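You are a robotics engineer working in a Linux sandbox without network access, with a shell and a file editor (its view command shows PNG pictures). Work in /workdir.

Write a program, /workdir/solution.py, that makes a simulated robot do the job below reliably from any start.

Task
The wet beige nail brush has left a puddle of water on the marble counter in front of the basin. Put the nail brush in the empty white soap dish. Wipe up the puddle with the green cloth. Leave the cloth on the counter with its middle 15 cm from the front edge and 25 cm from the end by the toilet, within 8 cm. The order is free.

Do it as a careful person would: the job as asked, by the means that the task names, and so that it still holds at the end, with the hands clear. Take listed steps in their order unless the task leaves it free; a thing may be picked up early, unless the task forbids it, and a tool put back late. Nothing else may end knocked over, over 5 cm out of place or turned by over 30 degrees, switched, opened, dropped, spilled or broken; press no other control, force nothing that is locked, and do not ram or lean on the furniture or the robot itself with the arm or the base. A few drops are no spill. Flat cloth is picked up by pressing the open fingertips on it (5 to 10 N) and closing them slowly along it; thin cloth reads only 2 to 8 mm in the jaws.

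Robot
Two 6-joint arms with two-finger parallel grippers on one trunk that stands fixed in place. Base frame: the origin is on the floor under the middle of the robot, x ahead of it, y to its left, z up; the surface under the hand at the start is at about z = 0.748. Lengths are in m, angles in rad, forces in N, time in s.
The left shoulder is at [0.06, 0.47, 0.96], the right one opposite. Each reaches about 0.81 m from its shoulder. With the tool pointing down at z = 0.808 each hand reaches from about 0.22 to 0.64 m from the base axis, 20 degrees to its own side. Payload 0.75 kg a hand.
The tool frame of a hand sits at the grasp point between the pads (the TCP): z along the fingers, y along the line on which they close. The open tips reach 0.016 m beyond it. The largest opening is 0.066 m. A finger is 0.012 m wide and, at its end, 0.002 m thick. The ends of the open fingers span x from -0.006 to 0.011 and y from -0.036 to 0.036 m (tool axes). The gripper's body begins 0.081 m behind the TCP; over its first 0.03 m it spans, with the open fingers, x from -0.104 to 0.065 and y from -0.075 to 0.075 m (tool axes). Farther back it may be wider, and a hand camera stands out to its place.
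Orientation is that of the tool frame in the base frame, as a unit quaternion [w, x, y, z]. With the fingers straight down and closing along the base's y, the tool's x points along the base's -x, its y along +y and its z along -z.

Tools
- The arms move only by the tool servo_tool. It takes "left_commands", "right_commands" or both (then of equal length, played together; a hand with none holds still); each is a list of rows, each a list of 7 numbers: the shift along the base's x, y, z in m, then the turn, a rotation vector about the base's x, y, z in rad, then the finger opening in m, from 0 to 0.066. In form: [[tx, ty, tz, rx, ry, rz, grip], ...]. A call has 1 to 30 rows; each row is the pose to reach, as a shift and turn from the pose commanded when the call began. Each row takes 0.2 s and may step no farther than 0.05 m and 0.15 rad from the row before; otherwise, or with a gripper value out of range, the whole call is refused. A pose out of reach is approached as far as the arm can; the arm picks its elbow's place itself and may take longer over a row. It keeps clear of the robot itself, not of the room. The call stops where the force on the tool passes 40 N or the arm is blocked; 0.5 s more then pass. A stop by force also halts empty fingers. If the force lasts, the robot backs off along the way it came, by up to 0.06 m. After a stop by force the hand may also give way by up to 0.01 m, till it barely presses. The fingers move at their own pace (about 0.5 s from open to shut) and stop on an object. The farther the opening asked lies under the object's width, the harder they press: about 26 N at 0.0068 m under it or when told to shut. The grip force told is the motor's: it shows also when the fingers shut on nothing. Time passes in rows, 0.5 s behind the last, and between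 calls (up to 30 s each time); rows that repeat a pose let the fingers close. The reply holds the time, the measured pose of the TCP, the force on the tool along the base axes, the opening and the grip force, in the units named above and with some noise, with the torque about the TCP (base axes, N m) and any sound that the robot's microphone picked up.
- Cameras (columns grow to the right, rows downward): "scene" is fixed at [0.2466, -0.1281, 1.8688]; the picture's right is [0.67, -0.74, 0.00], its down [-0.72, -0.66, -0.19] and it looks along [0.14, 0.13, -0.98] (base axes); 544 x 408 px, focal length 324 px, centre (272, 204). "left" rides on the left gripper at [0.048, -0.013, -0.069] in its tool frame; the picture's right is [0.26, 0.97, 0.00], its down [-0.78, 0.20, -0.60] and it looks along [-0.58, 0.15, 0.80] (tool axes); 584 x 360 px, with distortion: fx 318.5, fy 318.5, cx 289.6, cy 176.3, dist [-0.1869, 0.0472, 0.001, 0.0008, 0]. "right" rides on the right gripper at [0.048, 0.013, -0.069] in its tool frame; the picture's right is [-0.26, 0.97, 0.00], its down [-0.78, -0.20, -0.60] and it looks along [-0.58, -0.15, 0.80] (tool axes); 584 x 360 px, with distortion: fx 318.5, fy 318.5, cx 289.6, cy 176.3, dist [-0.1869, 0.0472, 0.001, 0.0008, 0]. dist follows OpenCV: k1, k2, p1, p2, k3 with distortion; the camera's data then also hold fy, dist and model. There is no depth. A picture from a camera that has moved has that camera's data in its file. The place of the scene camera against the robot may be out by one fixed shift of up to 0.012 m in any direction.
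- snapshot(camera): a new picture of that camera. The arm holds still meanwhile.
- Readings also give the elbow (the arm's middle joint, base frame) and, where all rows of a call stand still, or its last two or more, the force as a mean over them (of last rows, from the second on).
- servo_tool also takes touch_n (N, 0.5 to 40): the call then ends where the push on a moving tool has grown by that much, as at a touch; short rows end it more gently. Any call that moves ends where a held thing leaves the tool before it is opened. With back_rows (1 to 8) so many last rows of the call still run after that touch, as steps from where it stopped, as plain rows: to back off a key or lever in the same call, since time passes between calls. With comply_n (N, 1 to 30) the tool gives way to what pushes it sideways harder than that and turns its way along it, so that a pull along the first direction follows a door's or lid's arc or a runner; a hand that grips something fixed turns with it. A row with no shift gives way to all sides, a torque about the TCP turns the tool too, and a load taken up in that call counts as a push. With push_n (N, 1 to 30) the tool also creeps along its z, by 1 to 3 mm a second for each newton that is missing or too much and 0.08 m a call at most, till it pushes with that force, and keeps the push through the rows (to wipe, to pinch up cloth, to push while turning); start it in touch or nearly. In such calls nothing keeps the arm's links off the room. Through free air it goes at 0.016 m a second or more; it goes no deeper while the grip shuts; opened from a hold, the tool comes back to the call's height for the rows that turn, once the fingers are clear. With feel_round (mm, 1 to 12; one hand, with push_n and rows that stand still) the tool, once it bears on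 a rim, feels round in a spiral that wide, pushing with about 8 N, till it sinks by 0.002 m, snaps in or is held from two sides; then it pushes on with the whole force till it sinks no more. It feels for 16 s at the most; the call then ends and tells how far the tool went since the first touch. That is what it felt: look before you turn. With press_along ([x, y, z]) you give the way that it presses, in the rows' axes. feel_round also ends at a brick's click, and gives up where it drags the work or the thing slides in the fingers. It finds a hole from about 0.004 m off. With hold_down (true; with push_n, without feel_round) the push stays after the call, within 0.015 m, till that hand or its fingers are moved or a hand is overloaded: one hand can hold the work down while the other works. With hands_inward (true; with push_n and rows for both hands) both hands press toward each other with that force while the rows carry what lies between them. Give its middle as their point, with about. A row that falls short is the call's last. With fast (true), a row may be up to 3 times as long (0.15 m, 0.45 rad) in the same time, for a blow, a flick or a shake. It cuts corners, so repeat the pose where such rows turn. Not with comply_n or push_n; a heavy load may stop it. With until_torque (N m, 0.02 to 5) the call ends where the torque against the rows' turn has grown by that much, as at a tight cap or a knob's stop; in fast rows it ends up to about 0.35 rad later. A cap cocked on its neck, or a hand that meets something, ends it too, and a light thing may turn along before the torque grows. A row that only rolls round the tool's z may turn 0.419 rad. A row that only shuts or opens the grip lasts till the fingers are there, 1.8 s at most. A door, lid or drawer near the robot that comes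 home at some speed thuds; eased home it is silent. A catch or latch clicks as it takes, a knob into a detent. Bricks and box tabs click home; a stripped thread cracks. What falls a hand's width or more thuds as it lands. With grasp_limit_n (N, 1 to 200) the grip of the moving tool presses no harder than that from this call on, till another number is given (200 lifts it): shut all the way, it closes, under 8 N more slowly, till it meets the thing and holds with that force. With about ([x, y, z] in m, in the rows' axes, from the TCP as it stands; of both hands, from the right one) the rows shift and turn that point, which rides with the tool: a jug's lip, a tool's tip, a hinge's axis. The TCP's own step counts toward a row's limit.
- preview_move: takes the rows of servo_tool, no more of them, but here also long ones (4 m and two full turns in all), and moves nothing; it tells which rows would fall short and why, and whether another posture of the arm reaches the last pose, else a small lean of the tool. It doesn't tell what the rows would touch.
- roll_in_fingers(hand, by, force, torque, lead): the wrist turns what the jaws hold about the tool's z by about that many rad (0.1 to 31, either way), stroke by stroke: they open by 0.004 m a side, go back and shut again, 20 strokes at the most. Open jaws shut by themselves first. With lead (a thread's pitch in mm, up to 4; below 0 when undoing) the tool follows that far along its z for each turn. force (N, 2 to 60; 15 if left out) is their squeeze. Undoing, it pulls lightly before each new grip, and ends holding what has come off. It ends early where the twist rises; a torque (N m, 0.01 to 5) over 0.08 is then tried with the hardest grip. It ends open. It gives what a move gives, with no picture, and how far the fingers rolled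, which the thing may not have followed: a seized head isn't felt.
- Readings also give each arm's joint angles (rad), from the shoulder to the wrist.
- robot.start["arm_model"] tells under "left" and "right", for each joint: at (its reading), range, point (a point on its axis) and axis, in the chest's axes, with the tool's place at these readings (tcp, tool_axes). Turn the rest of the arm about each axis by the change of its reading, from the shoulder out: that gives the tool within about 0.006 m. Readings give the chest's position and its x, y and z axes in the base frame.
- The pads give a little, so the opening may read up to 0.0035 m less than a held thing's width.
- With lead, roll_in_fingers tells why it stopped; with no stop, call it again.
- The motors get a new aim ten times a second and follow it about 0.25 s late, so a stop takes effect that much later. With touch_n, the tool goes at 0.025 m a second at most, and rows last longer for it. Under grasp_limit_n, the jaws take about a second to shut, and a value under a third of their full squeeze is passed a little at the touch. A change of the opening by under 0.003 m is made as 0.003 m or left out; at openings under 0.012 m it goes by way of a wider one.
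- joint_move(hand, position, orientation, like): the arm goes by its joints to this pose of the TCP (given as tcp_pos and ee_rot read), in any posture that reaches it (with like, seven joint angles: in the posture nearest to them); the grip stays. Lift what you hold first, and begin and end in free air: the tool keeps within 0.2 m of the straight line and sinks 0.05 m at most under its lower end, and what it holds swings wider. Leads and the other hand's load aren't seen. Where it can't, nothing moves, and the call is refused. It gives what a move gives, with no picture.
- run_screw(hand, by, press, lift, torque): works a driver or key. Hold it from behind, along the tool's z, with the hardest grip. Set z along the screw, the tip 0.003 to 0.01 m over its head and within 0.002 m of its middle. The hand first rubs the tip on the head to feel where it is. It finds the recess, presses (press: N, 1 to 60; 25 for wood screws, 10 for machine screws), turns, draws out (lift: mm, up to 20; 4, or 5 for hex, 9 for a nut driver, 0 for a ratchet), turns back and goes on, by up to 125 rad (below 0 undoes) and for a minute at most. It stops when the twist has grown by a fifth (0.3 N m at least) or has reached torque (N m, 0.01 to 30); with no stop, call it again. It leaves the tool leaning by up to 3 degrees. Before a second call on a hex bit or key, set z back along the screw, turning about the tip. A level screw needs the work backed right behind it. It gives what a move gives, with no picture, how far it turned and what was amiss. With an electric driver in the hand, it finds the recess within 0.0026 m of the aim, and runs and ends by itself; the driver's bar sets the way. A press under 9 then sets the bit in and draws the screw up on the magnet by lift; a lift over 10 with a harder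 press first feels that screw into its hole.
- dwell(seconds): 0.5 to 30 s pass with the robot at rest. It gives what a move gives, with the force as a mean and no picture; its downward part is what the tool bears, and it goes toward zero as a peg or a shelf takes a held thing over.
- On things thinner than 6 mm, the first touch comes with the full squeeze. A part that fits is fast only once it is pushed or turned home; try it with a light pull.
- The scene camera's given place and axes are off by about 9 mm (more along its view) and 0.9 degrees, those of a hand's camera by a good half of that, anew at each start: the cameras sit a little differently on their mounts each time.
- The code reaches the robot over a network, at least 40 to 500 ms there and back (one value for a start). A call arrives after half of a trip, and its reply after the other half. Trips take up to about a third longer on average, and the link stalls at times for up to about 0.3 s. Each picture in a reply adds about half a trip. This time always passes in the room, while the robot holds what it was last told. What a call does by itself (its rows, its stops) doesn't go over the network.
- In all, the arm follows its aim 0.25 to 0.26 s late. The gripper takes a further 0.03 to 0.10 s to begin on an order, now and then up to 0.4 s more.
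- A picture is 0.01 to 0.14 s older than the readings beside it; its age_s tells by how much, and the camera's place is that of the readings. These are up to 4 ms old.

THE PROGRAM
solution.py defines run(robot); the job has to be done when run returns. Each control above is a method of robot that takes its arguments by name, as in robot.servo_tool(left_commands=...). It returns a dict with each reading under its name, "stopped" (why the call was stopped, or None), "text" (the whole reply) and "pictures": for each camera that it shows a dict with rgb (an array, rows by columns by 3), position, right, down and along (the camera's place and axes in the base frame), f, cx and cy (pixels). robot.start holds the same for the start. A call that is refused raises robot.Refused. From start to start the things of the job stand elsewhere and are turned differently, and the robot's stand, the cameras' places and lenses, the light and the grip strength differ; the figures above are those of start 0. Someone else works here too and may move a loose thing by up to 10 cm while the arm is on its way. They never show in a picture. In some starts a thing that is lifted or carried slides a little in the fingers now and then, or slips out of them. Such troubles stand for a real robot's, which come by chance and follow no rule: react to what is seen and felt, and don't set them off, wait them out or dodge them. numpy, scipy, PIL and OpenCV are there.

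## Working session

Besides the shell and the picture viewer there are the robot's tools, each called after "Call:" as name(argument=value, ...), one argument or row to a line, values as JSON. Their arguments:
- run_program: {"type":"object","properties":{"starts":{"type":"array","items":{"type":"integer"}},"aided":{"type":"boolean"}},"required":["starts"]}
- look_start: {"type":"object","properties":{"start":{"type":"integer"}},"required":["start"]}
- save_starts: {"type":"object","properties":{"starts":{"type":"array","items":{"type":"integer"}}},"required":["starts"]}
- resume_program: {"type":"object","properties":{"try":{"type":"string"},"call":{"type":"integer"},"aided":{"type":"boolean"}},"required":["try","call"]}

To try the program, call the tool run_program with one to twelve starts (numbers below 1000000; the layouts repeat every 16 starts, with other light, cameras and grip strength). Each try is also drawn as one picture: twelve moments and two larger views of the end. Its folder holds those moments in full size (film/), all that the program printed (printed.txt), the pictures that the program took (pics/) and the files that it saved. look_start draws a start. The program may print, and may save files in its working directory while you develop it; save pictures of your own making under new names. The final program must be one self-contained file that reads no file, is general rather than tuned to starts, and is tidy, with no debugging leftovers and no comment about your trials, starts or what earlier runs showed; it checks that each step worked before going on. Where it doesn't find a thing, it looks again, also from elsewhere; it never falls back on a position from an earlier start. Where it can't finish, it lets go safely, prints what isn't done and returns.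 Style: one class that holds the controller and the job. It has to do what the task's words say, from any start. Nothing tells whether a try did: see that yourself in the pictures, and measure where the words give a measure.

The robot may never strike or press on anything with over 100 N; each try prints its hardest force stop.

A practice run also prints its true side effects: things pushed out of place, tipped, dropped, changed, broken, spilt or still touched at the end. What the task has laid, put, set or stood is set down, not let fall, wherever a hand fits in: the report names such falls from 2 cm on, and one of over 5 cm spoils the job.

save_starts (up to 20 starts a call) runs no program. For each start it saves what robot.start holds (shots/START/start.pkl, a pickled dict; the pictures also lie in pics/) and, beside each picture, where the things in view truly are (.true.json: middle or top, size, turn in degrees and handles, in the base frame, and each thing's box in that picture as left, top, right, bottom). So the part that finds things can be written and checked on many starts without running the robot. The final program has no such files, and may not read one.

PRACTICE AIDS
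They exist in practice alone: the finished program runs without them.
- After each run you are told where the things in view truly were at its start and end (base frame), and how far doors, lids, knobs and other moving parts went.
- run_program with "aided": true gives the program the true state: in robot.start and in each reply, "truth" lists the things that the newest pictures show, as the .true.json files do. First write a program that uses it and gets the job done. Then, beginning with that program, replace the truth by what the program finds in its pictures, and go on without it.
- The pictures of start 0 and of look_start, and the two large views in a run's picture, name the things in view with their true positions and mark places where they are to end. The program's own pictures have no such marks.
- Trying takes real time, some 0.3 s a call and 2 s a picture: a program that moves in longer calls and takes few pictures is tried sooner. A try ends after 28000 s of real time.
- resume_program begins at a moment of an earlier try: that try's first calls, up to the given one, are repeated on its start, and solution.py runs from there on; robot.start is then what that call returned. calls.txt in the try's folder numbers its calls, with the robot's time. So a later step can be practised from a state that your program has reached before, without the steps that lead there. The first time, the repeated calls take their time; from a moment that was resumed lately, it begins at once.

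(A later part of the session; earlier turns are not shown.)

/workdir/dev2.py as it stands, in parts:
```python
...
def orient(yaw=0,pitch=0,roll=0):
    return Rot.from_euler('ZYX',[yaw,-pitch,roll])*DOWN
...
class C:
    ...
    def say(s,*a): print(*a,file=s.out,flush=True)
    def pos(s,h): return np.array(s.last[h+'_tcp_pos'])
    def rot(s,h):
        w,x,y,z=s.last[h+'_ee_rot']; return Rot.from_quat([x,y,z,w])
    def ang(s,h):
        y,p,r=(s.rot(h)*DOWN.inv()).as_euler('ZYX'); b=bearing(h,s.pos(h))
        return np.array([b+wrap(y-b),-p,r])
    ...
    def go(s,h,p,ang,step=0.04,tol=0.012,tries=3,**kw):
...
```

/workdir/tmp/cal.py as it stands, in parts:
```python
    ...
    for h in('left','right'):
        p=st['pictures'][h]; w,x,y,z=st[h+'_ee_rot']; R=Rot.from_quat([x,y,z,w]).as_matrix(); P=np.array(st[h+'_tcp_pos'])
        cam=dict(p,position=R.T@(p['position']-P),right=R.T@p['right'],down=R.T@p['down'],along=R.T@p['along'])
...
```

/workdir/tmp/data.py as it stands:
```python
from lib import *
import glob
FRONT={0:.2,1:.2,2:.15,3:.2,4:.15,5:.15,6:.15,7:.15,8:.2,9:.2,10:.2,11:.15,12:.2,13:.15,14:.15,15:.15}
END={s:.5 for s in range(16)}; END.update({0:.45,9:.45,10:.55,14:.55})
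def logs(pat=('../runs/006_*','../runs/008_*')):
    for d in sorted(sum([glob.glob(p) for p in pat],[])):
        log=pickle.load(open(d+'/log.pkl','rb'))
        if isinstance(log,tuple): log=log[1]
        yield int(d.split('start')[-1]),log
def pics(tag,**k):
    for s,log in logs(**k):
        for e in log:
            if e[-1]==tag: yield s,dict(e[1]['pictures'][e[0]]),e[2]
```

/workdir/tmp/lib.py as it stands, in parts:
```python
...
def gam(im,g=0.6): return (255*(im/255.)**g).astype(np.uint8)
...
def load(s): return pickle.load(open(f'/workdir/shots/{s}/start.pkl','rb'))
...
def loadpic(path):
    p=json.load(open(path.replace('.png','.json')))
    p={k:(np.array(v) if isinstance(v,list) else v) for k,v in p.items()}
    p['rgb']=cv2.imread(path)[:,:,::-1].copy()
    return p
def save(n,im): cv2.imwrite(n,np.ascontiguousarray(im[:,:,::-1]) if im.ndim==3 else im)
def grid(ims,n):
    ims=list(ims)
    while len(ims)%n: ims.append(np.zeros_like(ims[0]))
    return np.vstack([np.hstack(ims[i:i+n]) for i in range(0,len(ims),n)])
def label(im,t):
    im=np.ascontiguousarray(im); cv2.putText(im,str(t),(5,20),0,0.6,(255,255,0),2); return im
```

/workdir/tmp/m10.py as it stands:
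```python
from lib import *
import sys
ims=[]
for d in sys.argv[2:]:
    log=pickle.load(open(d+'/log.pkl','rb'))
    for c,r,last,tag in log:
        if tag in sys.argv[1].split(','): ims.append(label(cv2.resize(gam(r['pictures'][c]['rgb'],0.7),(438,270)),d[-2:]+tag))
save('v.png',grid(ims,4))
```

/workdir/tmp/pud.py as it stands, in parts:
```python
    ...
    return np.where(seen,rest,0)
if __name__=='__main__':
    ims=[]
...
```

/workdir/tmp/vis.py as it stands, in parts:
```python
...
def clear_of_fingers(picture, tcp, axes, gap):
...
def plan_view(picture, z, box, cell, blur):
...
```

View /workdir/tmp/v.png

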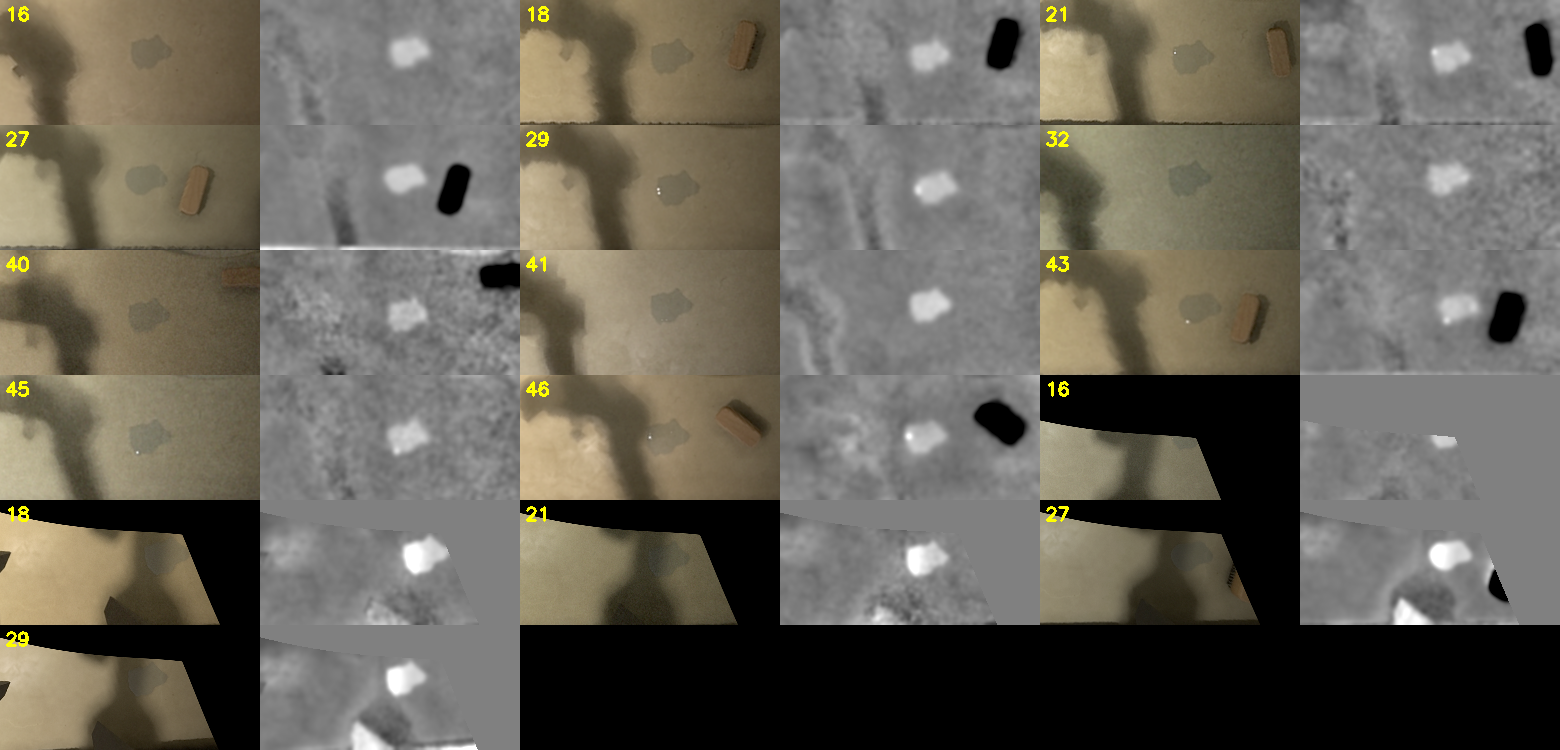

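```bash
cd /workdir/tmp; ls ../runs/004_start1 ../runs/004_start1/pics | head -60; cat ../runs/004_start1/calls.txt | cut -c1-200 | tail -n 45; python - <<'E'
from lib import *
import glob
fs=[f for f in sorted(glob.glob('../runs/004_start1/pics/*.png'))]
ims=[label(cv2.resize(gam(loadpic(f)['rgb'],0.7),(584,360)),f.split('/')[-1][:-4]) for f in fs[-9:]]
save('v.png',grid(ims,3))
E
```

```text
../runs/004_start1:
calls.txt
film
film.png
log.pkl
pics
printed.txt
solution.py

../runs/004_start1/pics:
024_right.json
024_right.png
026_right.json
026_right.png
029_right.json
029_right.png
030_left.json
030_left.png
034_right.json
034_right.png
035_left.json
035_left.png
040_right.json
040_right.png
041_scene.json
041_scene.png
1 3.0 s servo_tool
2 6.6 s servo_tool
3 6.8 s snapshot
4 8.9 s servo_tool
5 9.2 s snapshot
6 13.0 s servo_tool
7 13.4 s snapshot
8 18.7 s servo_tool
9 19.0 s snapshot
10 21.5 s servo_tool
11 21.7 s snapshot
12 22.1 s snapshot
13 24.6 s servo_tool
14 24.8 s snapshot
15 25.2 s snapshot
16 28.6 s servo_tool
17 31.4 s servo_tool
18 31.6 s snapshot
19 33.9 s servo_tool
20 34.2 s snapshot
21 37.5 s servo_tool
22 37.8 s snapshot
23 38.2 s snapshot
24 40.5 s servo_tool
25 43.4 s servo_tool
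26 43.7 s snapshot
27 44.1 s snapshot
28 46.6 s servo_tool
29 49.0 s servo_tool
30 51.1 s servo_tool
31 51.4 s snapshot
32 51.8 s snapshot
```

View /workdir/tmp/v.png

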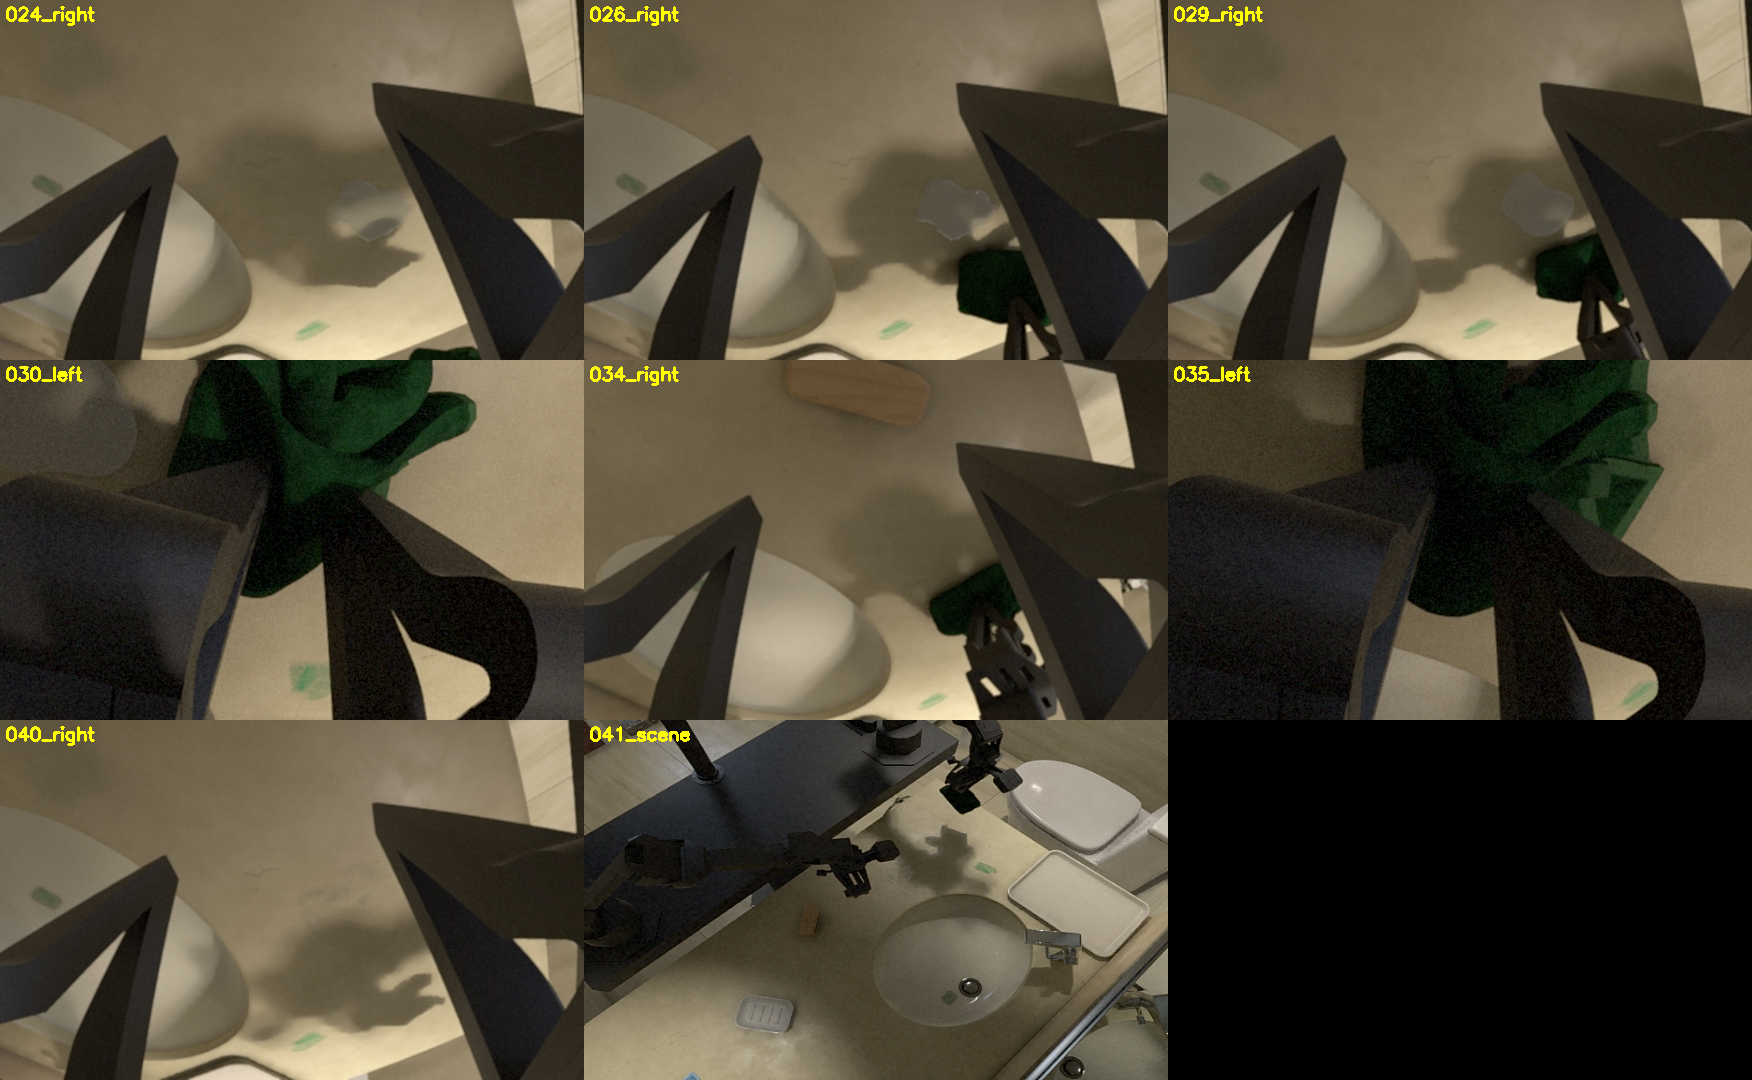

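```bash
cd /workdir; cp solution.py tmp/collect008.py; cat dev2.py > solution.py; cat >> solution.py <<'E'
def run(robot):
    c=C(robot); h='right'; rng=np.random.default_rng(0); out=[]
    c.go(h,[0.32,-0.25,0.87],[0.6,0,0])
    p0=c.pos(h); a0=c.ang(h); R0=c.rot(h).inv()
    for k in range(260):
        a=np.array([0.7+rng.uniform(-2.2,2.2),rng.uniform(-.35,.35)*(k%3>0),rng.uniform(-.25,.25)*(k%3>0)]); z=rng.choice([0.778,0.778,0.79,0.81,0.83]); g=rng.choice([0.066,0.066,0.055,0.035])
        rv=(orient(*a)*R0).as_rotvec()
        rows=[[*(np.array([0.29-0.004*i,-0.25,z])-p0),*rv,g] for i in range(30)]
        r=robot.preview_move(right_commands=[list(map(float,r)) for r in rows])
        out.append((a,z,g,r['text']))
        if k<3: c.say(r)
    pickle.dump(out,open('prev.pkl','wb'))
E
```

```text
(no output)
```

Call:
run_program(
  starts=[16],
  aided=true,
)

```text
start 16: the program ran to its end; ended at 17 s after 261 calls; force stops 0; side effects: none; picture: runs/009_start16/film.png
truly, at the start (base frame, m): nail brush middle [0.248, -0.259, 0.765], turned -167.0 degrees; soap dish top [0.382, -0.428, 0.758], turned -174.0 degrees; green cloth middle [0.688, 0.322, 0.76], its own corners [[0.697, 0.41, 0.752], [0.746, 0.367, 0.754], [0.712, 0.417, 0.752], [0.668, 0.351, 0.757]], 21% lying open; counter front strip top [0.335, -0.25, 0.748], turned -90.0 degrees; soap dish middle [0.382, -0.428, 0.76], turned -174.0 degrees
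truly, at the end (base frame, m): nail brush middle [0.248, -0.259, 0.765], turned -167.0 degrees; soap dish top [0.382, -0.428, 0.758], turned -174.0 degrees; green cloth middle [0.688, 0.322, 0.76], its own corners [[0.697, 0.41, 0.752], [0.746, 0.367, 0.754], [0.712, 0.417, 0.752], [0.668, 0.351, 0.757]], 21% lying open; counter front strip top [0.335, -0.25, 0.748], turned -90.0 degrees; soap dish middle [0.382, -0.428, 0.76], turned -174.0 degrees
```

```bash
cd /workdir; cat runs/009_start16/out.txt | cut -c1-1800; python - <<'E'
import pickle
o=pickle.load(open('runs/009_start16/prev.pkl','rb'))
for e in o[3:9]: print(e)
E
```

```text
go [ 0.32 -0.25  0.87] [34.  0.  0.]
   right [ 0.3199 -0.251   0.868 ] [34. -1.  0.] F [10.6, 9.5, -2.5] gap 0.0661 0.0   1.6
{'stopped': None, 'text': "right hand would fall short: row 15, 16, 17, 18, 19, 20, 21, 22, 23, 24, 25, 26, 27, 28, 29, 30 (row 15: the arm would meet the robot's body; short by 0.007 m and 0.0 rad; no clear posture reaches the last pose from here)", 'right hand would fall short': "row 15, 16, 17, 18, 19, 20, 21, 22, 23, 24, 25, 26, 27, 28, 29, 30 (row 15: the arm would meet the robot's body; short by 0.007 m and 0.0 rad; no clear posture reaches the last pose from here)", 'truth': [{'name': 'nail brush', 'centre': [0.248, -0.259, 0.765], 'size': [0.095, 0.036, 0.034], 'yaw': -167.0, 'tilt': 0, 'foot_top_z': [0.748, 0.782]}, {'name': 'soap dish', 'top': [0.382, -0.428, 0.758], 'size': [0.091, 0.056], 'yaw': -174.0}, {'name': 'green cloth', 'centre': [0.688, 0.322, 0.76], 'corners': [[0.758, 0.387, 0.752], [0.648, 0.403, 0.754], [0.635, 0.265, 0.761], [0.723, 0.248, 0.757]], 'top_z': 0.777, 'own_corners': [[0.697, 0.41, 0.752], [0.746, 0.367, 0.754], [0.712, 0.417, 0.752], [0.668, 0.351, 0.757]], 'lies_open':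 0.21}, {'name': 'counter front strip', 'top': [0.335, -0.25, 0.748], 'size': [1.36, 0.26], 'yaw': -90.0}, {'name': 'soap dish', 'centre': [0.382, -0.428, 0.76], 'size': [0.125, 0.09, 0.024], 'yaw': -174.0, 'tilt': 0, 'foot_top_z': [0.748, 0.772]}], 'pictures': {}}
{'stopped': None, 'text': "right hand would fall short: row 22, 23, 24, 25, 26, 27, 28, 29, 30 (row 22: the arm would meet the robot's body; short by 0.007 m and 0.0 rad; no clear posture reaches the last pose from here; it does with the tool turned by [-0.489, 0.122, 0.14] rad about the base axes)", 'right hand would fall short': "row 22, 23, 24, 25, 26, 27, 28, 29, 30 (row 22: the arm would meet the robot's body; short by 0.007 m and 0.0 rad; no clear posture reaches the last pose from here; it does with the tool turned by [-0.489, 0.122, 0.14] rad about the base axes)", 'truth': [{'name': 'nail brush', 'centre': [0.248, -0.259, 0.765], 'size': [0.095, 0.036, 0.034], 'yaw': -167.0, 'tilt': 0, 'foot_top_z': [0.748, 0.782]}, {'name': 'soap dish', 'top': [0.382, -0.428, 0.758], 'size': [0.091, 0.056], 'yaw': -174.0}, {'name': 'green cloth', 'centre': [0.688, 0.322, 0.76], 'corners': [[0.758, 0.387, 0.752], [0.648, 0.403, 0.754], [0.635, 0.265, 0.761], [0.723, 0.248, 0.757]], 'top_z': 0.777, 'own_corners': [[0.697, 0.41, 0.752], [0.746, 0.367, 0.754], [0.712, 0.417, 0.752], [0.668, 0.351, 0.757]], 'lies_open': 0.21}, {'name': 'counter front strip', 'top': [0.335, -0.25, 0.748], 'size': [1.36, 0.26], 'yaw': -90.0}, {'name': 'soap dish', 'centre': [0.382, -0.428, 0.76], 'size': [0.125, 0.09, 0.024], 'yaw': -174.0, 'tilt': 0, 'foot_top_z': [0.748, 0.772]}], 'pictures': {}}
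{'stopped': None, 'text': "right hand would fall short: row 19, 20, 21, 22, 23, 24, 25, 26, 27, 28, 29, 30 (row 19: the arm would meet the robot's body; short by 0.006 m and 0.0 rad; no clear posture reaches the last pose from here)", 'right hand would fall short': "row 19, 20, 21, 22, 23, 24, 25, 26, 27, 28, 29, 30 (row 19: the arm would meet the robot's body; short by 0.006 m and 0.0 rad; no clear posture reaches the last pose from here)", 'truth': [{'name': 'nail brush', 'centre': [0.248, -0.259, 0.765], 'size': [0.095, 0.036, 0.034], 'yaw': -167.0, 'tilt': 0, 'foot_top_z': [0.748, 0.782]}, {'name': 'soap dish', 'top': [0.382, -0.428, 0.758], 'size': [0.091, 0.056], 'yaw': -174.0}, {'name': 'green cloth', 'centre': [0.688, 0.322, 0.76], 'corners': [[0.758, 0.387, 0.752], [0.648, 0.403, 0.754], [0.635, 0.265, 0.761], [0.723, 0.248, 0.757]], 'top_z': 0.777, 'own_corners': [[0.697, 0.41, 0.752], [0.746, 0.367, 0.754], [0.712, 0.417, 0.752], [0.668, 0.351, 0.757]], 'lies_open': 0.21}, {'name': 'counter front strip', 'top': [0.335, -0.25, 0.748], 'size': [1.36, 0.26], 'yaw': -90.0}, {'name': 'soap dish', 'centre': [0.382, -0.428, 0.76], 'size': [0.125, 0.09, 0.024], 'yaw': -174.0, 'tilt': 0, 'foot_top_z': [0.748, 0.772]}], 'pictures': {}}
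(array([ 2.27257882, -0.        ,  0.        ]), np.float64(0.83), np.float64(0.066), "right hand would fall short: row 22, 23, 24, 25, 26, 27, 28, 29, 30 (row 22: the arm would meet the robot's body; short by 0.004 m and 0.0 rad; no clear posture reaches the last pose from here; it does with the tool turned by [-0.524, 0.035, 0.017] rad about the base axes)")
(array([ 2.29798726,  0.02902285, -0.10014405]), np.float64(0.79), np.float64(0.066), "right hand would fall short: row 16, 17, 18, 19, 20, 21, 22, 23, 24, 25, 26, 27, 28, 29, 30 (row 16: the arm would meet the robot's body; short by 0.005 m and 0.0 rad; no clear posture reaches the last pose from here)")
(array([-1.37539345, -0.26300171,  0.08531221]), np.float64(0.79), np.float64(0.055), "right hand would fall short: row 15, 16, 17, 18, 19, 20, 21, 22, 23, 24, 25, 26, 27, 28, 29, 30 (row 15: the arm would meet the robot's body; short by 0.004 m and 0.0 rad; no clear posture reaches the last pose from here)")
(array([ 1.20769449, -0.        ,  0.        ]), np.float64(0.83), np.float64(0.035), "right hand would fall short: row 20, 21, 22, 23, 24, 25, 26, 27, 28, 29, 30 (row 20: the arm would meet the robot's body; short by 0.003 m and 0.0 rad; no clear posture reaches the last pose from here; it does with the tool turned by [-0.209, 0.471, 0.017] rad about the base axes)")
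(array([1.51638473, 0.10532149, 0.09422337]), np.float64(0.81), np.float64(0.066), "right hand would fall short: row 19, 20, 21, 22, 23, 24, 25, 26, 27, 28, 29, 30 (row 19: the arm would meet the robot's body; short by 0.005 m and 0.0 rad; no clear posture reaches the last pose from here)")
(array([-0.90557538,  0.15504184,  0.01267716]), np.float64(0.778), np.float64(0.066), "right hand would fall short: row 13, 14, 15, 16, 17, 18, 19, 20, 21, 22, 23, 24, 25, 26, 27, 28, 29, 30 (row 13: the arm would meet the robot's body; short by 0.005 m and 0.0 rad; no clear posture reaches the last pose from here)")
```

```bash
cd /workdir/tmp; cat > hull.py <<'E'
import pickle,re,sys,numpy as np
sys.path.insert(0,'..')
from dev2 import orient
from scipy.optimize import least_squares
D=[]
for a,z,g,t in pickle.load(open('../runs/009_start16/prev.pkl','rb')):
    m=re.search(r'\(row (\d+): ([^;]*); short by ([\d.]+) m and ([\d.]+)',t)
    if not m: continue
    if 'body' not in m[2] or m[1]=='1': print('other',np.round(a,2),z,m[0]); continue
    D.append((*a,z,g,0.29-0.004*(int(m[1])-1)+float(m[3])))
D=np.array(D); print(len(D))
for z in (0.778,0.79,0.81,0.83):
    u=D[(D[:,1]==0)&(D[:,3]==z)]; u=u[np.argsort(u[:,0])]
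    print(z,[(int(np.degrees(r[0])),int(r[4]*1000),int(r[5]*1000)) for r in u])
np.save('D.npy',D)
E
python hull.py
```

```text
260
0.778 [(-84, 55, 239), (-77, 66, 242), (-73, 66, 242), (-66, 66, 243), (-64, 66, 243), (-64, 66, 243), (-48, 35, 240), (-48, 35, 240), (-44, 55, 239), (-27, 55, 229), (0, 55, 207), (13, 66, 218), (16, 35, 221), (25, 66, 226), (32, 35, 231), (41, 66, 237), (46, 55, 239), (47, 66, 239), (55, 66, 241), (59, 66, 242), (74, 66, 241), (83, 66, 239), (103, 66, 239), (105, 66, 239), (128, 66, 237), (131, 55, 235), (132, 55, 234), (134, 35, 234), (137, 55, 232), (139, 66, 231), (140, 55, 230), (147, 55, 225), (158, 66, 219), (164, 66, 214)]
0.79 [(-75, 66, 237), (-55, 66, 235), (-54, 66, 235), (-8, 66, 205), (-6, 66, 203), (5, 66, 201), (16, 35, 211), (34, 66, 224), (36, 66, 225), (46, 35, 230), (98, 66, 235), (104, 66, 236), (109, 55, 236), (118, 66, 235), (136, 35, 228), (143, 55, 225), (143, 35, 225), (151, 66, 219), (151, 66, 219), (153, 66, 218)]
0.81 [(-42, 55, 219), (-39, 66, 218), (-12, 66, 201), (5, 66, 195), (6, 66, 196), (16, 55, 205), (24, 66, 210), (47, 66, 222), (72, 66, 226), (89, 55, 224), (103, 66, 225), (107, 66, 225), (113, 55, 224), (126, 35, 221), (135, 66, 217), (150, 35, 211)]
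0.83 [(-82, 35, 216), (-64, 66, 215), (-62, 35, 215), (-55, 66, 213), (3, 66, 190), (18, 35, 199), (51, 66, 213), (54, 66, 214), (57, 66, 214), (69, 35, 216), (89, 55, 215), (94, 35, 215), (97, 35, 215), (101, 55, 215), (102, 66, 215), (121, 66, 212), (130, 66, 209)]
```

```bash
cd /workdir/tmp; cat > hull2.py <<'E'
import sys,numpy as np
sys.path.insert(0,'..')
from dev2 import orient
from scipy.optimize import least_squares
D=np.load('D.npy'); Rs=np.array([orient(*d[:3]).as_matrix() for d in D])
def hull(p,n=200):
    d=np.linspace(-0.016,0.081,n)
    return np.concatenate([np.stack([sx*(a+b*d),sy*(p[2]+p[3]*d),-d],-1) for sx,a,b in((1,p[4],p[5]),(-1,p[6],p[7])) for sy in(-1,1)])
def model(p,n=400):
    q=np.einsum('nij,kj->nki',Rs,hull(p,n)); over=np.maximum(q[...,2]+D[:,3:4]-p[1],0)
    return (p[0]-q[...,0]-5*over).max(1)
p=np.array([0.18,0.835,0.036,0.4,0.012,0.25,0.012,0.25])
r=least_squares(lambda p:model(p)-D[:,5],p,loss='soft_l1',f_scale=0.002,diff_step=0.002)
print(np.round(r.x,4)); e=model(r.x)-D[:,5]; print(np.round(np.percentile(e,[0,2,10,50,90,98,100]),4))
for i in np.argsort(e)[:12]: print(np.round(np.degrees(D[i,:3])),D[i,3:],round(e[i],4))
E
python hull2.py
```

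```text
[0.1804 0.8216 0.04   0.3782 0.0104 0.298  0.0069 0.2774]
[-0.0316 -0.0029 -0.0019 -0.0001  0.0023  0.0065  0.0129]
[-5. 20. -7.] [0.778 0.035 0.258] -0.0316
[ 86.  11. -12.] [0.81  0.066 0.24 ] -0.004
[-35.  18. -12.] [0.778 0.066 0.242] -0.0039
[-74.  12.  12.] [0.81  0.035 0.242] -0.0036
[16.  0. -0.] [0.778 0.035 0.222] -0.0033
[-19.   2.  -2.] [0.778 0.035 0.224] -0.0029
[-27.   0.   0.] [0.778 0.055 0.23 ] -0.0029
[-33.  -4.  -2.] [0.778 0.035 0.229] -0.0028
[-36.  12.  -0.] [0.79  0.035 0.238] -0.0028
[13.  0.  0.] [0.778 0.066 0.219] -0.0027
[57. 16. -1.] [0.79  0.066 0.248] -0.0026
[4. 9. 3.] [0.778 0.066 0.218] -0.0025
```

```bash
cd /workdir/tmp; python m10.py held,dish_far,dish_near,done ../runs/008_*
```

```text
(no output)
```

View /workdir/tmp/v.png

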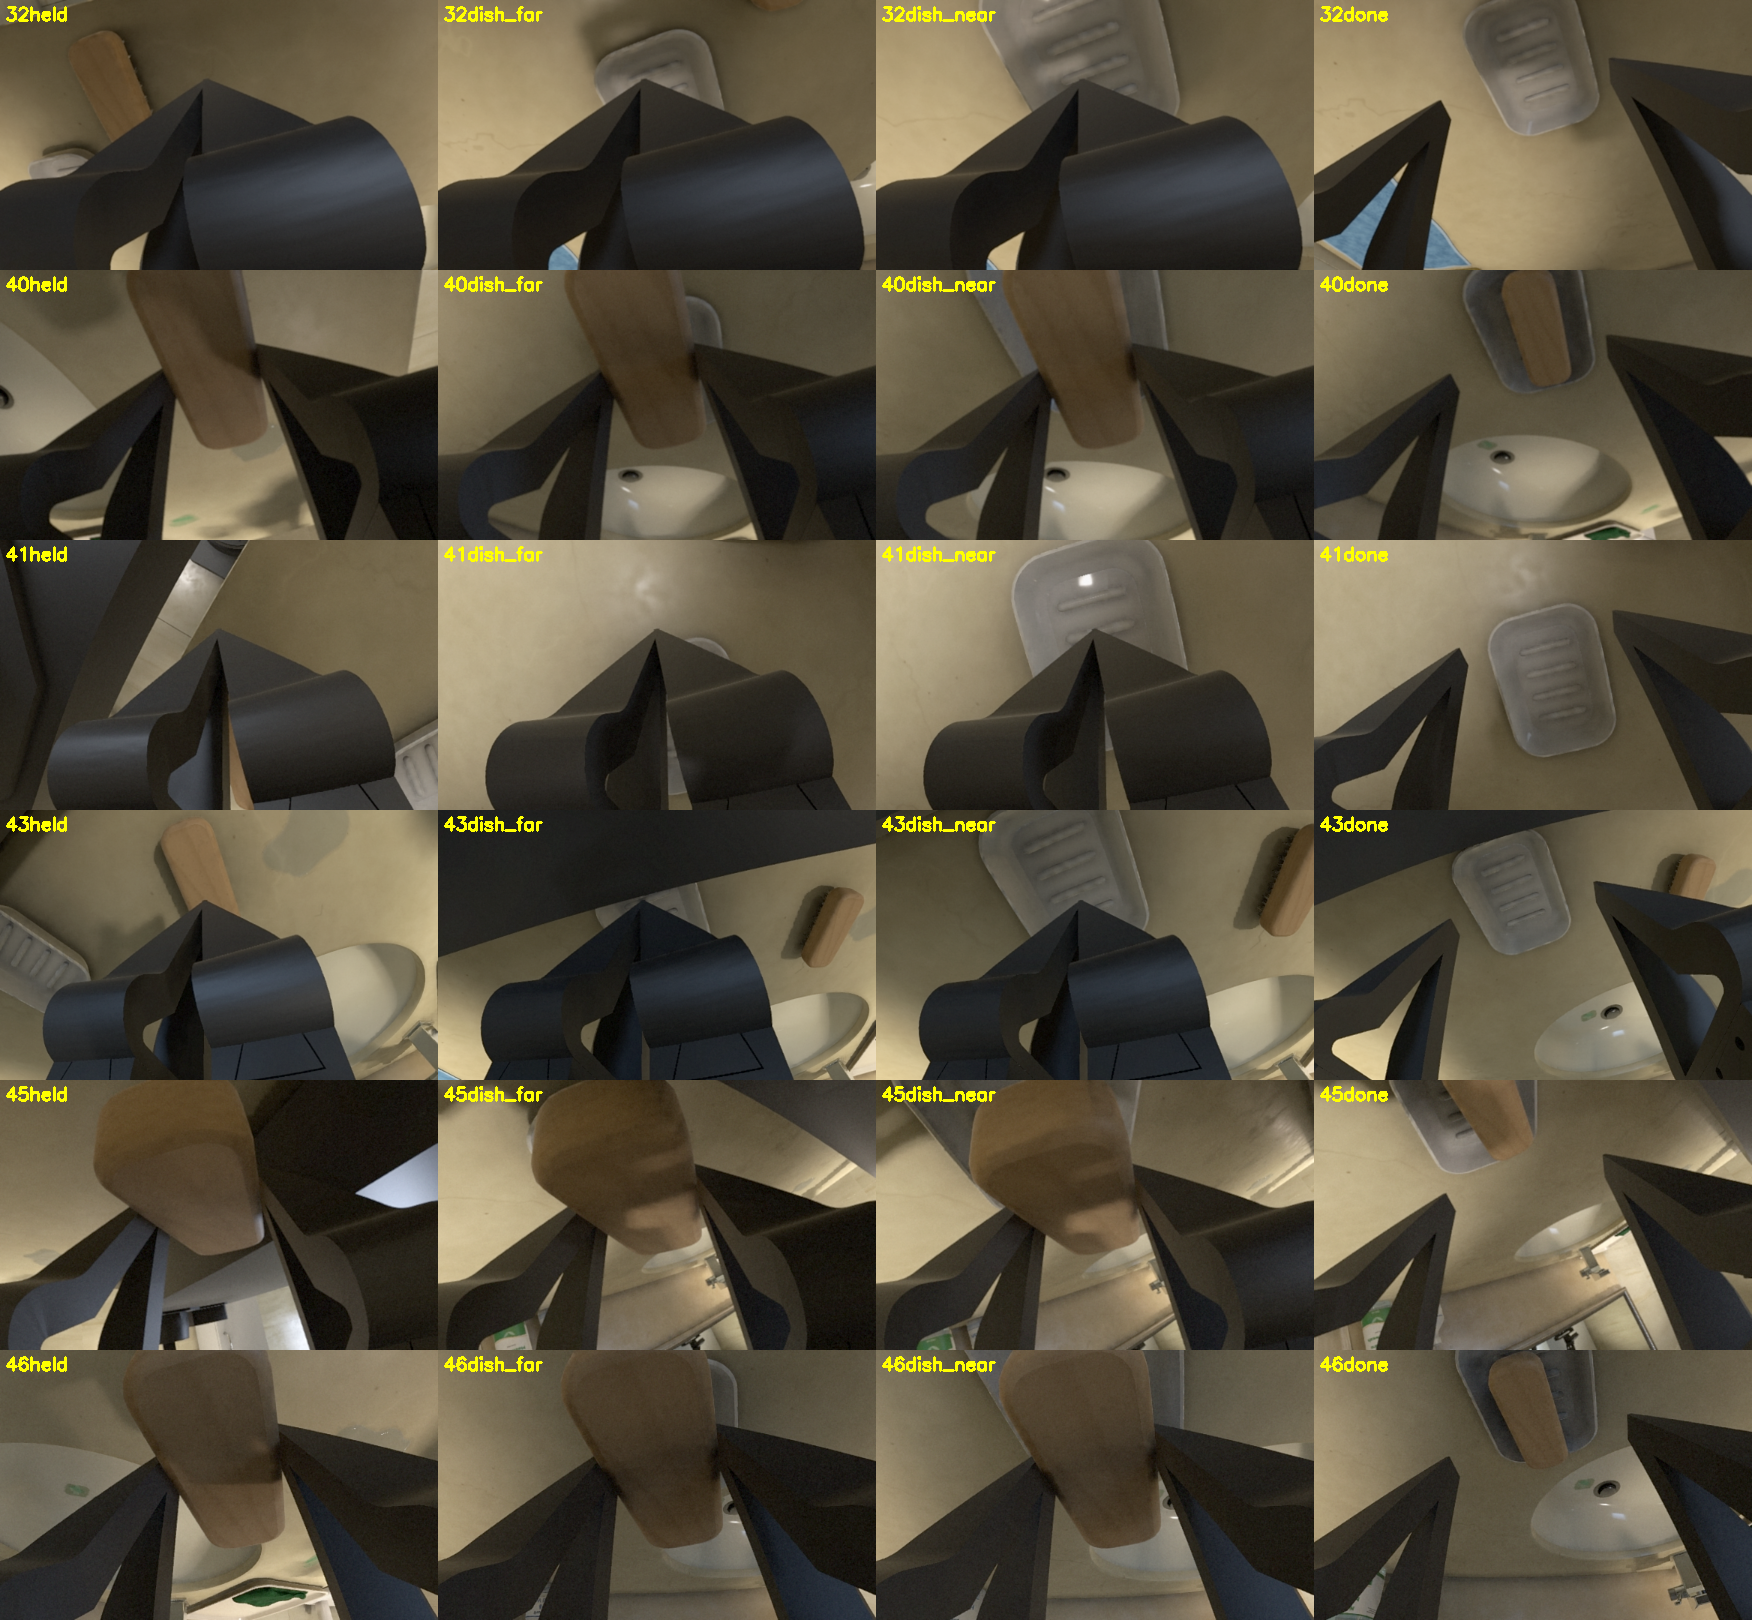

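```bash
cd /workdir/tmp; cat > edge.py <<'E'
from data import *
from vis import plan_view,clear_of_fingers
from scipy.spatial.transform import Rotation
from scipy import ndimage
def tool(last,h):
    w,x,y,z=last[h+'_ee_rot']; return np.array(last[h+'_tcp_pos']),Rotation.from_quat([x,y,z,w]).as_matrix()
def profile(view,axis):
    """strength of straight edges across axis"""
    ch=np.stack([view['light'],3*view['blue'],3*view['red']],-1); ch[~view['seen']]=np.nan
    if axis==1: ch=ch.transpose(1,0,2)
    step=np.linalg.norm(ch[4:]-ch[:-4],axis=-1)
    n=(~np.isnan(step)).sum(1)
    step[n<20]=0
    at=(view['x'][:,0] if axis==0 else view['y'][0])[2:-2]
    return at,np.nanpercentile(step,30,axis=1),np.nanmedian(ch[2:-2,:,0],axis=1)
if __name__=='__main__':
    import matplotlib; matplotlib.use('Agg'); import matplotlib.pyplot as plt
    fig,ax=plt.subplots(11,4,figsize=(18,16))
    for j,tag in enumerate(('survey','corner')):
        for i,(s,p,last) in enumerate(pics(tag)):
            f,e=FRONT[s%16],END[s%16]
            if j: p['clear']=clear_of_fingers(p,*tool(last,'left'),0.066)
            at,st,li=profile(plan_view(p,0.748,(0.22,0.50,0.25,0.70),0.002,0.002),1); ax[i,2*j].plot(at,st); ax[i,2*j].axvline(e,c='r',lw=.5); ax[i,2*j].set_ylim(0,.6); ax[i,2*j].set_ylabel(s)
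            at,st,li=profile(plan_view(p,0.748,(0.10,0.32,e-0.25,e-0.015),0.002,0.002),0); ax[i,2*j+1].plot(at,st); ax[i,2*j+1].plot(at,(li-li[-1])/3+1);ax[i,2*j+1].axvline(f,c='r',lw=.5); ax[i,2*j+1].set_ylim(0,1.2)
    plt.tight_layout(); plt.savefig('v.png',dpi=85)
E
python -W ignore edge.py
```

```text
Traceback (most recent call last):
  File "/workdir/tmp/edge.py", line 17, in <module>
    import matplotlib; matplotlib.use('Agg'); import matplotlib.pyplot as plt
    ^^^^^^^^^^^^^^^^^
ModuleNotFoundError: No module named 'matplotlib'
```

View /workdir/tmp/v.png

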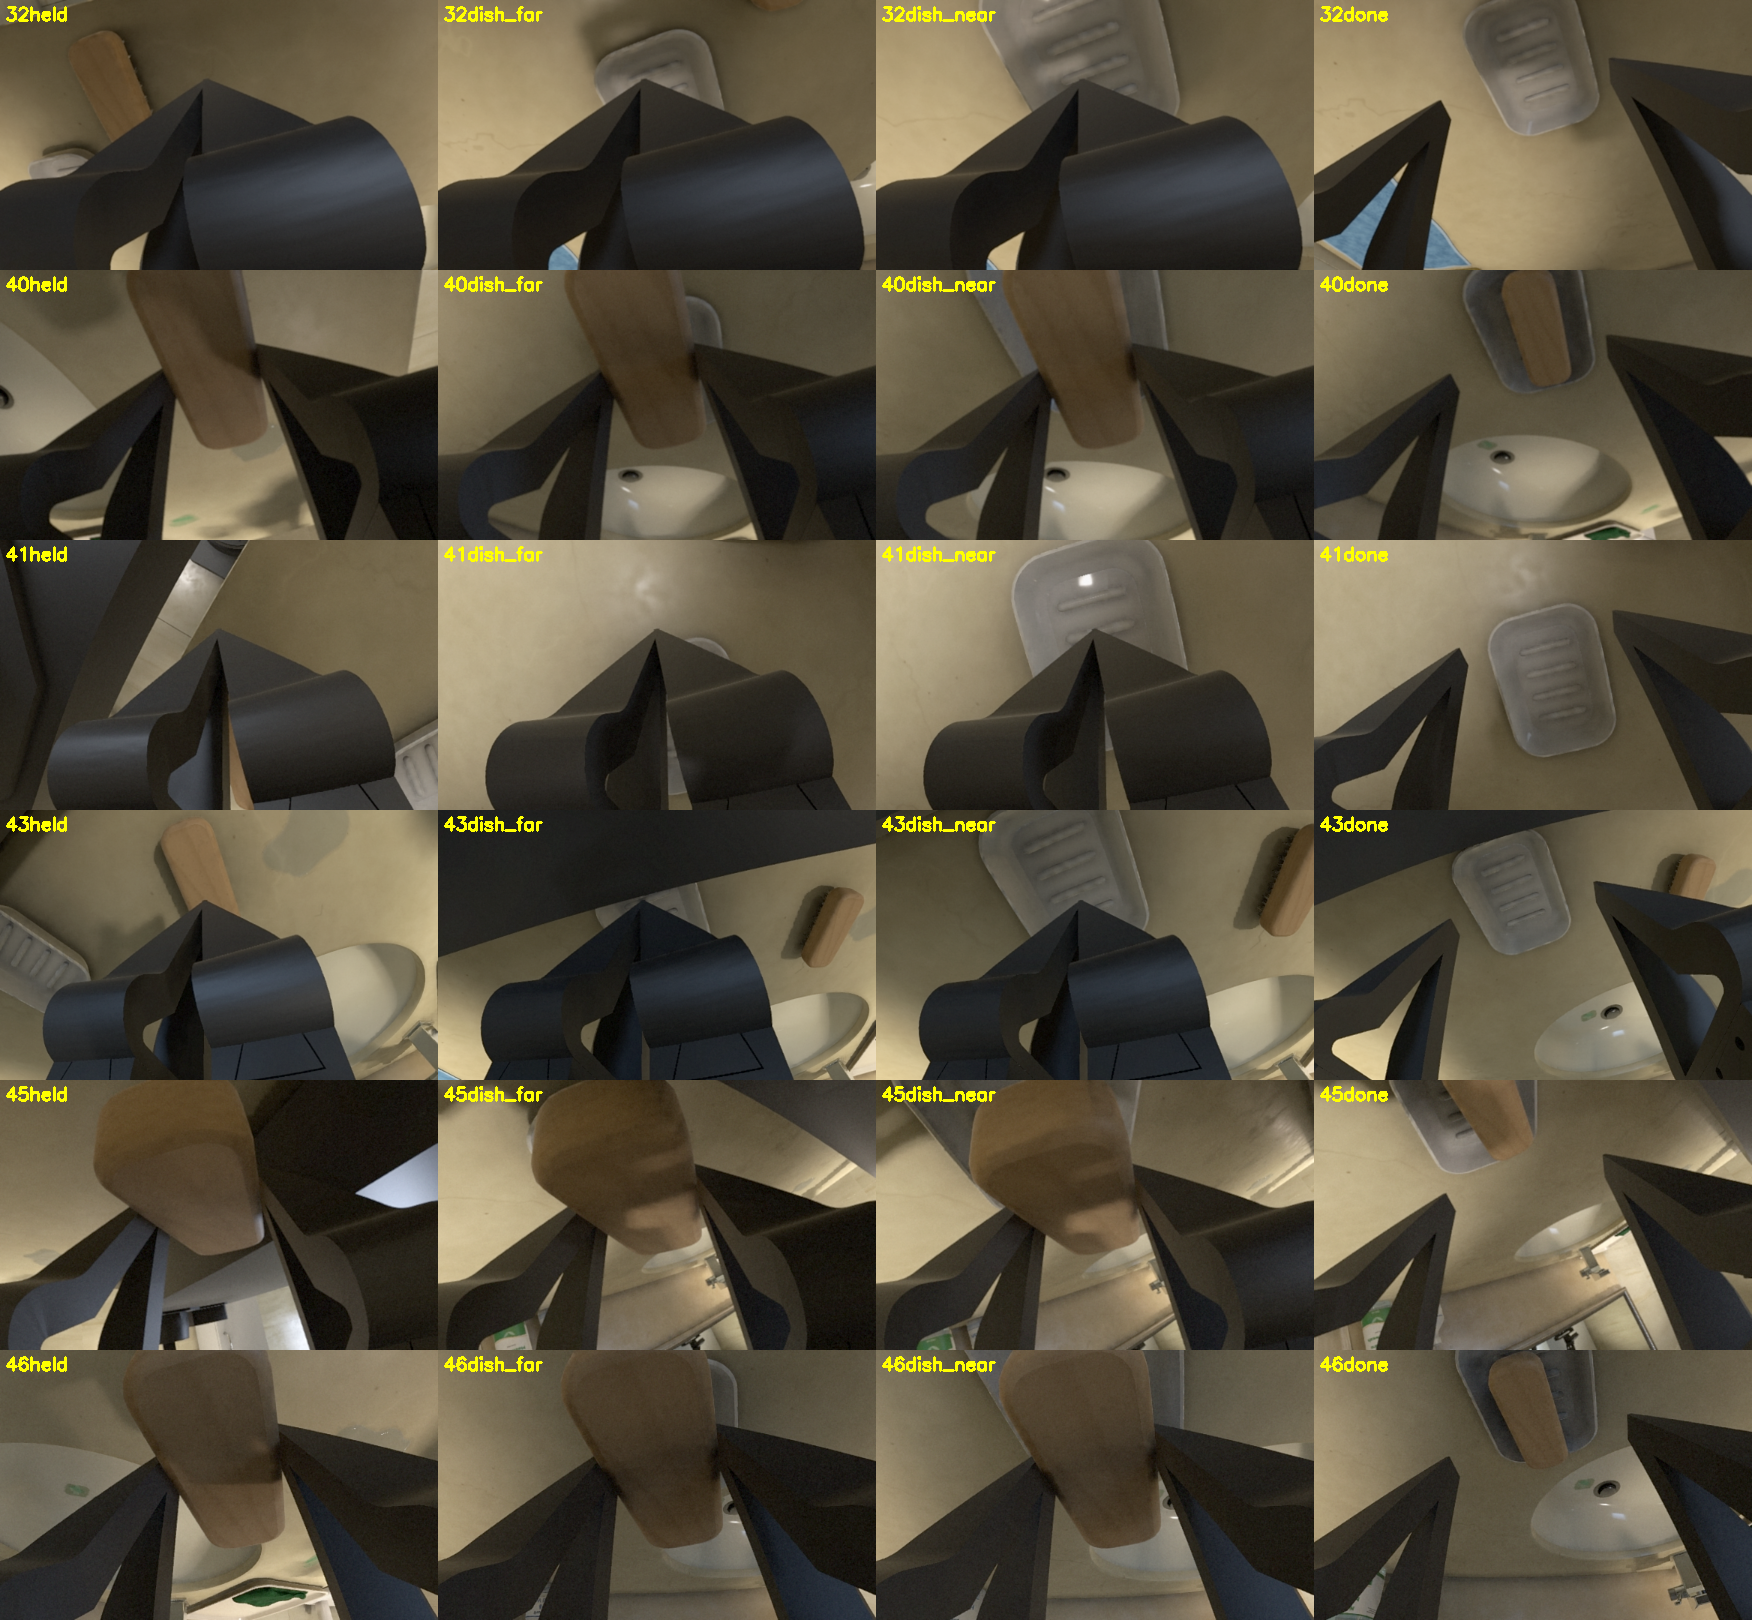

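```bash
cd /workdir/tmp; python - <<'E'
s=open('edge.py').read()
s=s[:s.index("if __name__")]+'''
def plot(at,ys,mark,top,t):
    im=np.full((80,330,3),255,np.uint8); X=lambda a:(a-at[0])/(at[-1]-at[0])*329
    cv2.line(im,(int(X(mark)),0),(int(X(mark)),80),(255,0,0))
    for y,c in zip(ys,((0,0,200),(0,150,0))): cv2.polylines(im,[np.int32(np.c_[X(at),78-np.clip(np.nan_to_num(y)/top,0,1)*76])],False,c)
    cv2.putText(im,str(t),(3,12),0,0.4,(0,0,0)); im[-1]=0; im[:,-1]=0; return im
if __name__=='__main__':
    rows=[[] for _ in range(11)]
    for j,tag in enumerate(('survey','corner')):
        for i,(s,p,last) in enumerate(pics(tag)):
            f,e=FRONT[s%16],END[s%16]
            if j: p['clear']=clear_of_fingers(p,*tool(last,'left'),0.066)
            at,st,li=profile(plan_view(p,0.748,(0.22,0.50,0.25,0.70),0.002,0.002),1); rows[i].append(plot(at,[st],e,0.5,'%d %s end'%(s,tag)))
            at,st,li=profile(plan_view(p,0.748,(0.10,0.32,e-0.25,e-0.015),0.002,0.002),0); rows[i].append(plot(at,[st,(li-li[-1])/3+0.9],f,1,'front'))
    save('v.png',grid(sum(rows,[]),4))
'''
open('edge.py','w').write(s)
E
python -W ignore edge.py && echo ok
```

```text
ok
```

View /workdir/tmp/v.png

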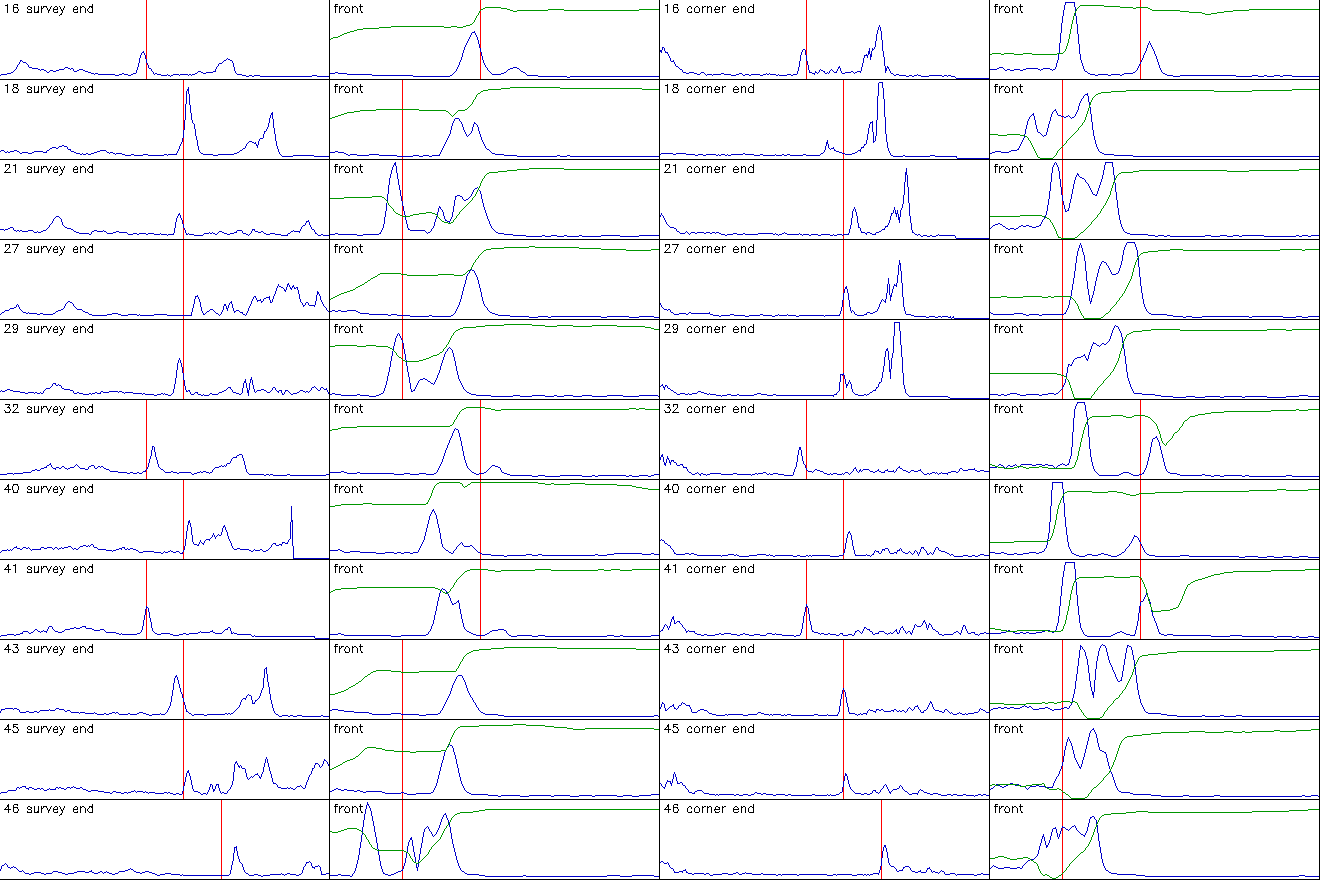

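```bash
cd /workdir/tmp; cat > edge2.py <<'E'
from edge import *
def prof(view,axis,ch):
    c=np.where(view['seen'],ch(view),np.nan)
    at=view['y'][0]
    if axis==0: c=c[::-1].T; at=view['x'][::-1,0]
    step=c[:,6:]-c[:,:-6]
    step[:,(~np.isnan(step)).sum(0)<30]=0
    return at[3:-3],np.nanpercentile(step,35,axis=0)
rows=[[] for _ in range(11)]
A=lambda v:v['blue']; B=lambda v:v['blue']+v['red']
for j,tag in enumerate(('survey','corner')):
    for i,(s,p,last) in enumerate(pics(tag)):
        f,e=FRONT[s%16],END[s%16]
        if j: p['clear']=clear_of_fingers(p,*tool(last,'left'),0.066)
        v=plan_view(p,0.748,(0.22,0.50,0.20,0.70),0.002,0.002); at,a=prof(v,1,A); _,b=prof(v,1,B); rows[i].append(plot(at,[a,b],e,0.2,'%d %s end'%(s,tag)))
        v=plan_view(p,0.748,(0.10,0.32,e-0.22,e-0.015),0.002,0.002); at,a=prof(v,0,A); _,b=prof(v,0,B); rows[i].append(plot(at,[a,b],f,0.2,'front'))
save('v.png',grid(sum(rows,[]),4))
E
python -W ignore edge2.py && echo ok
```

```text
ok
```

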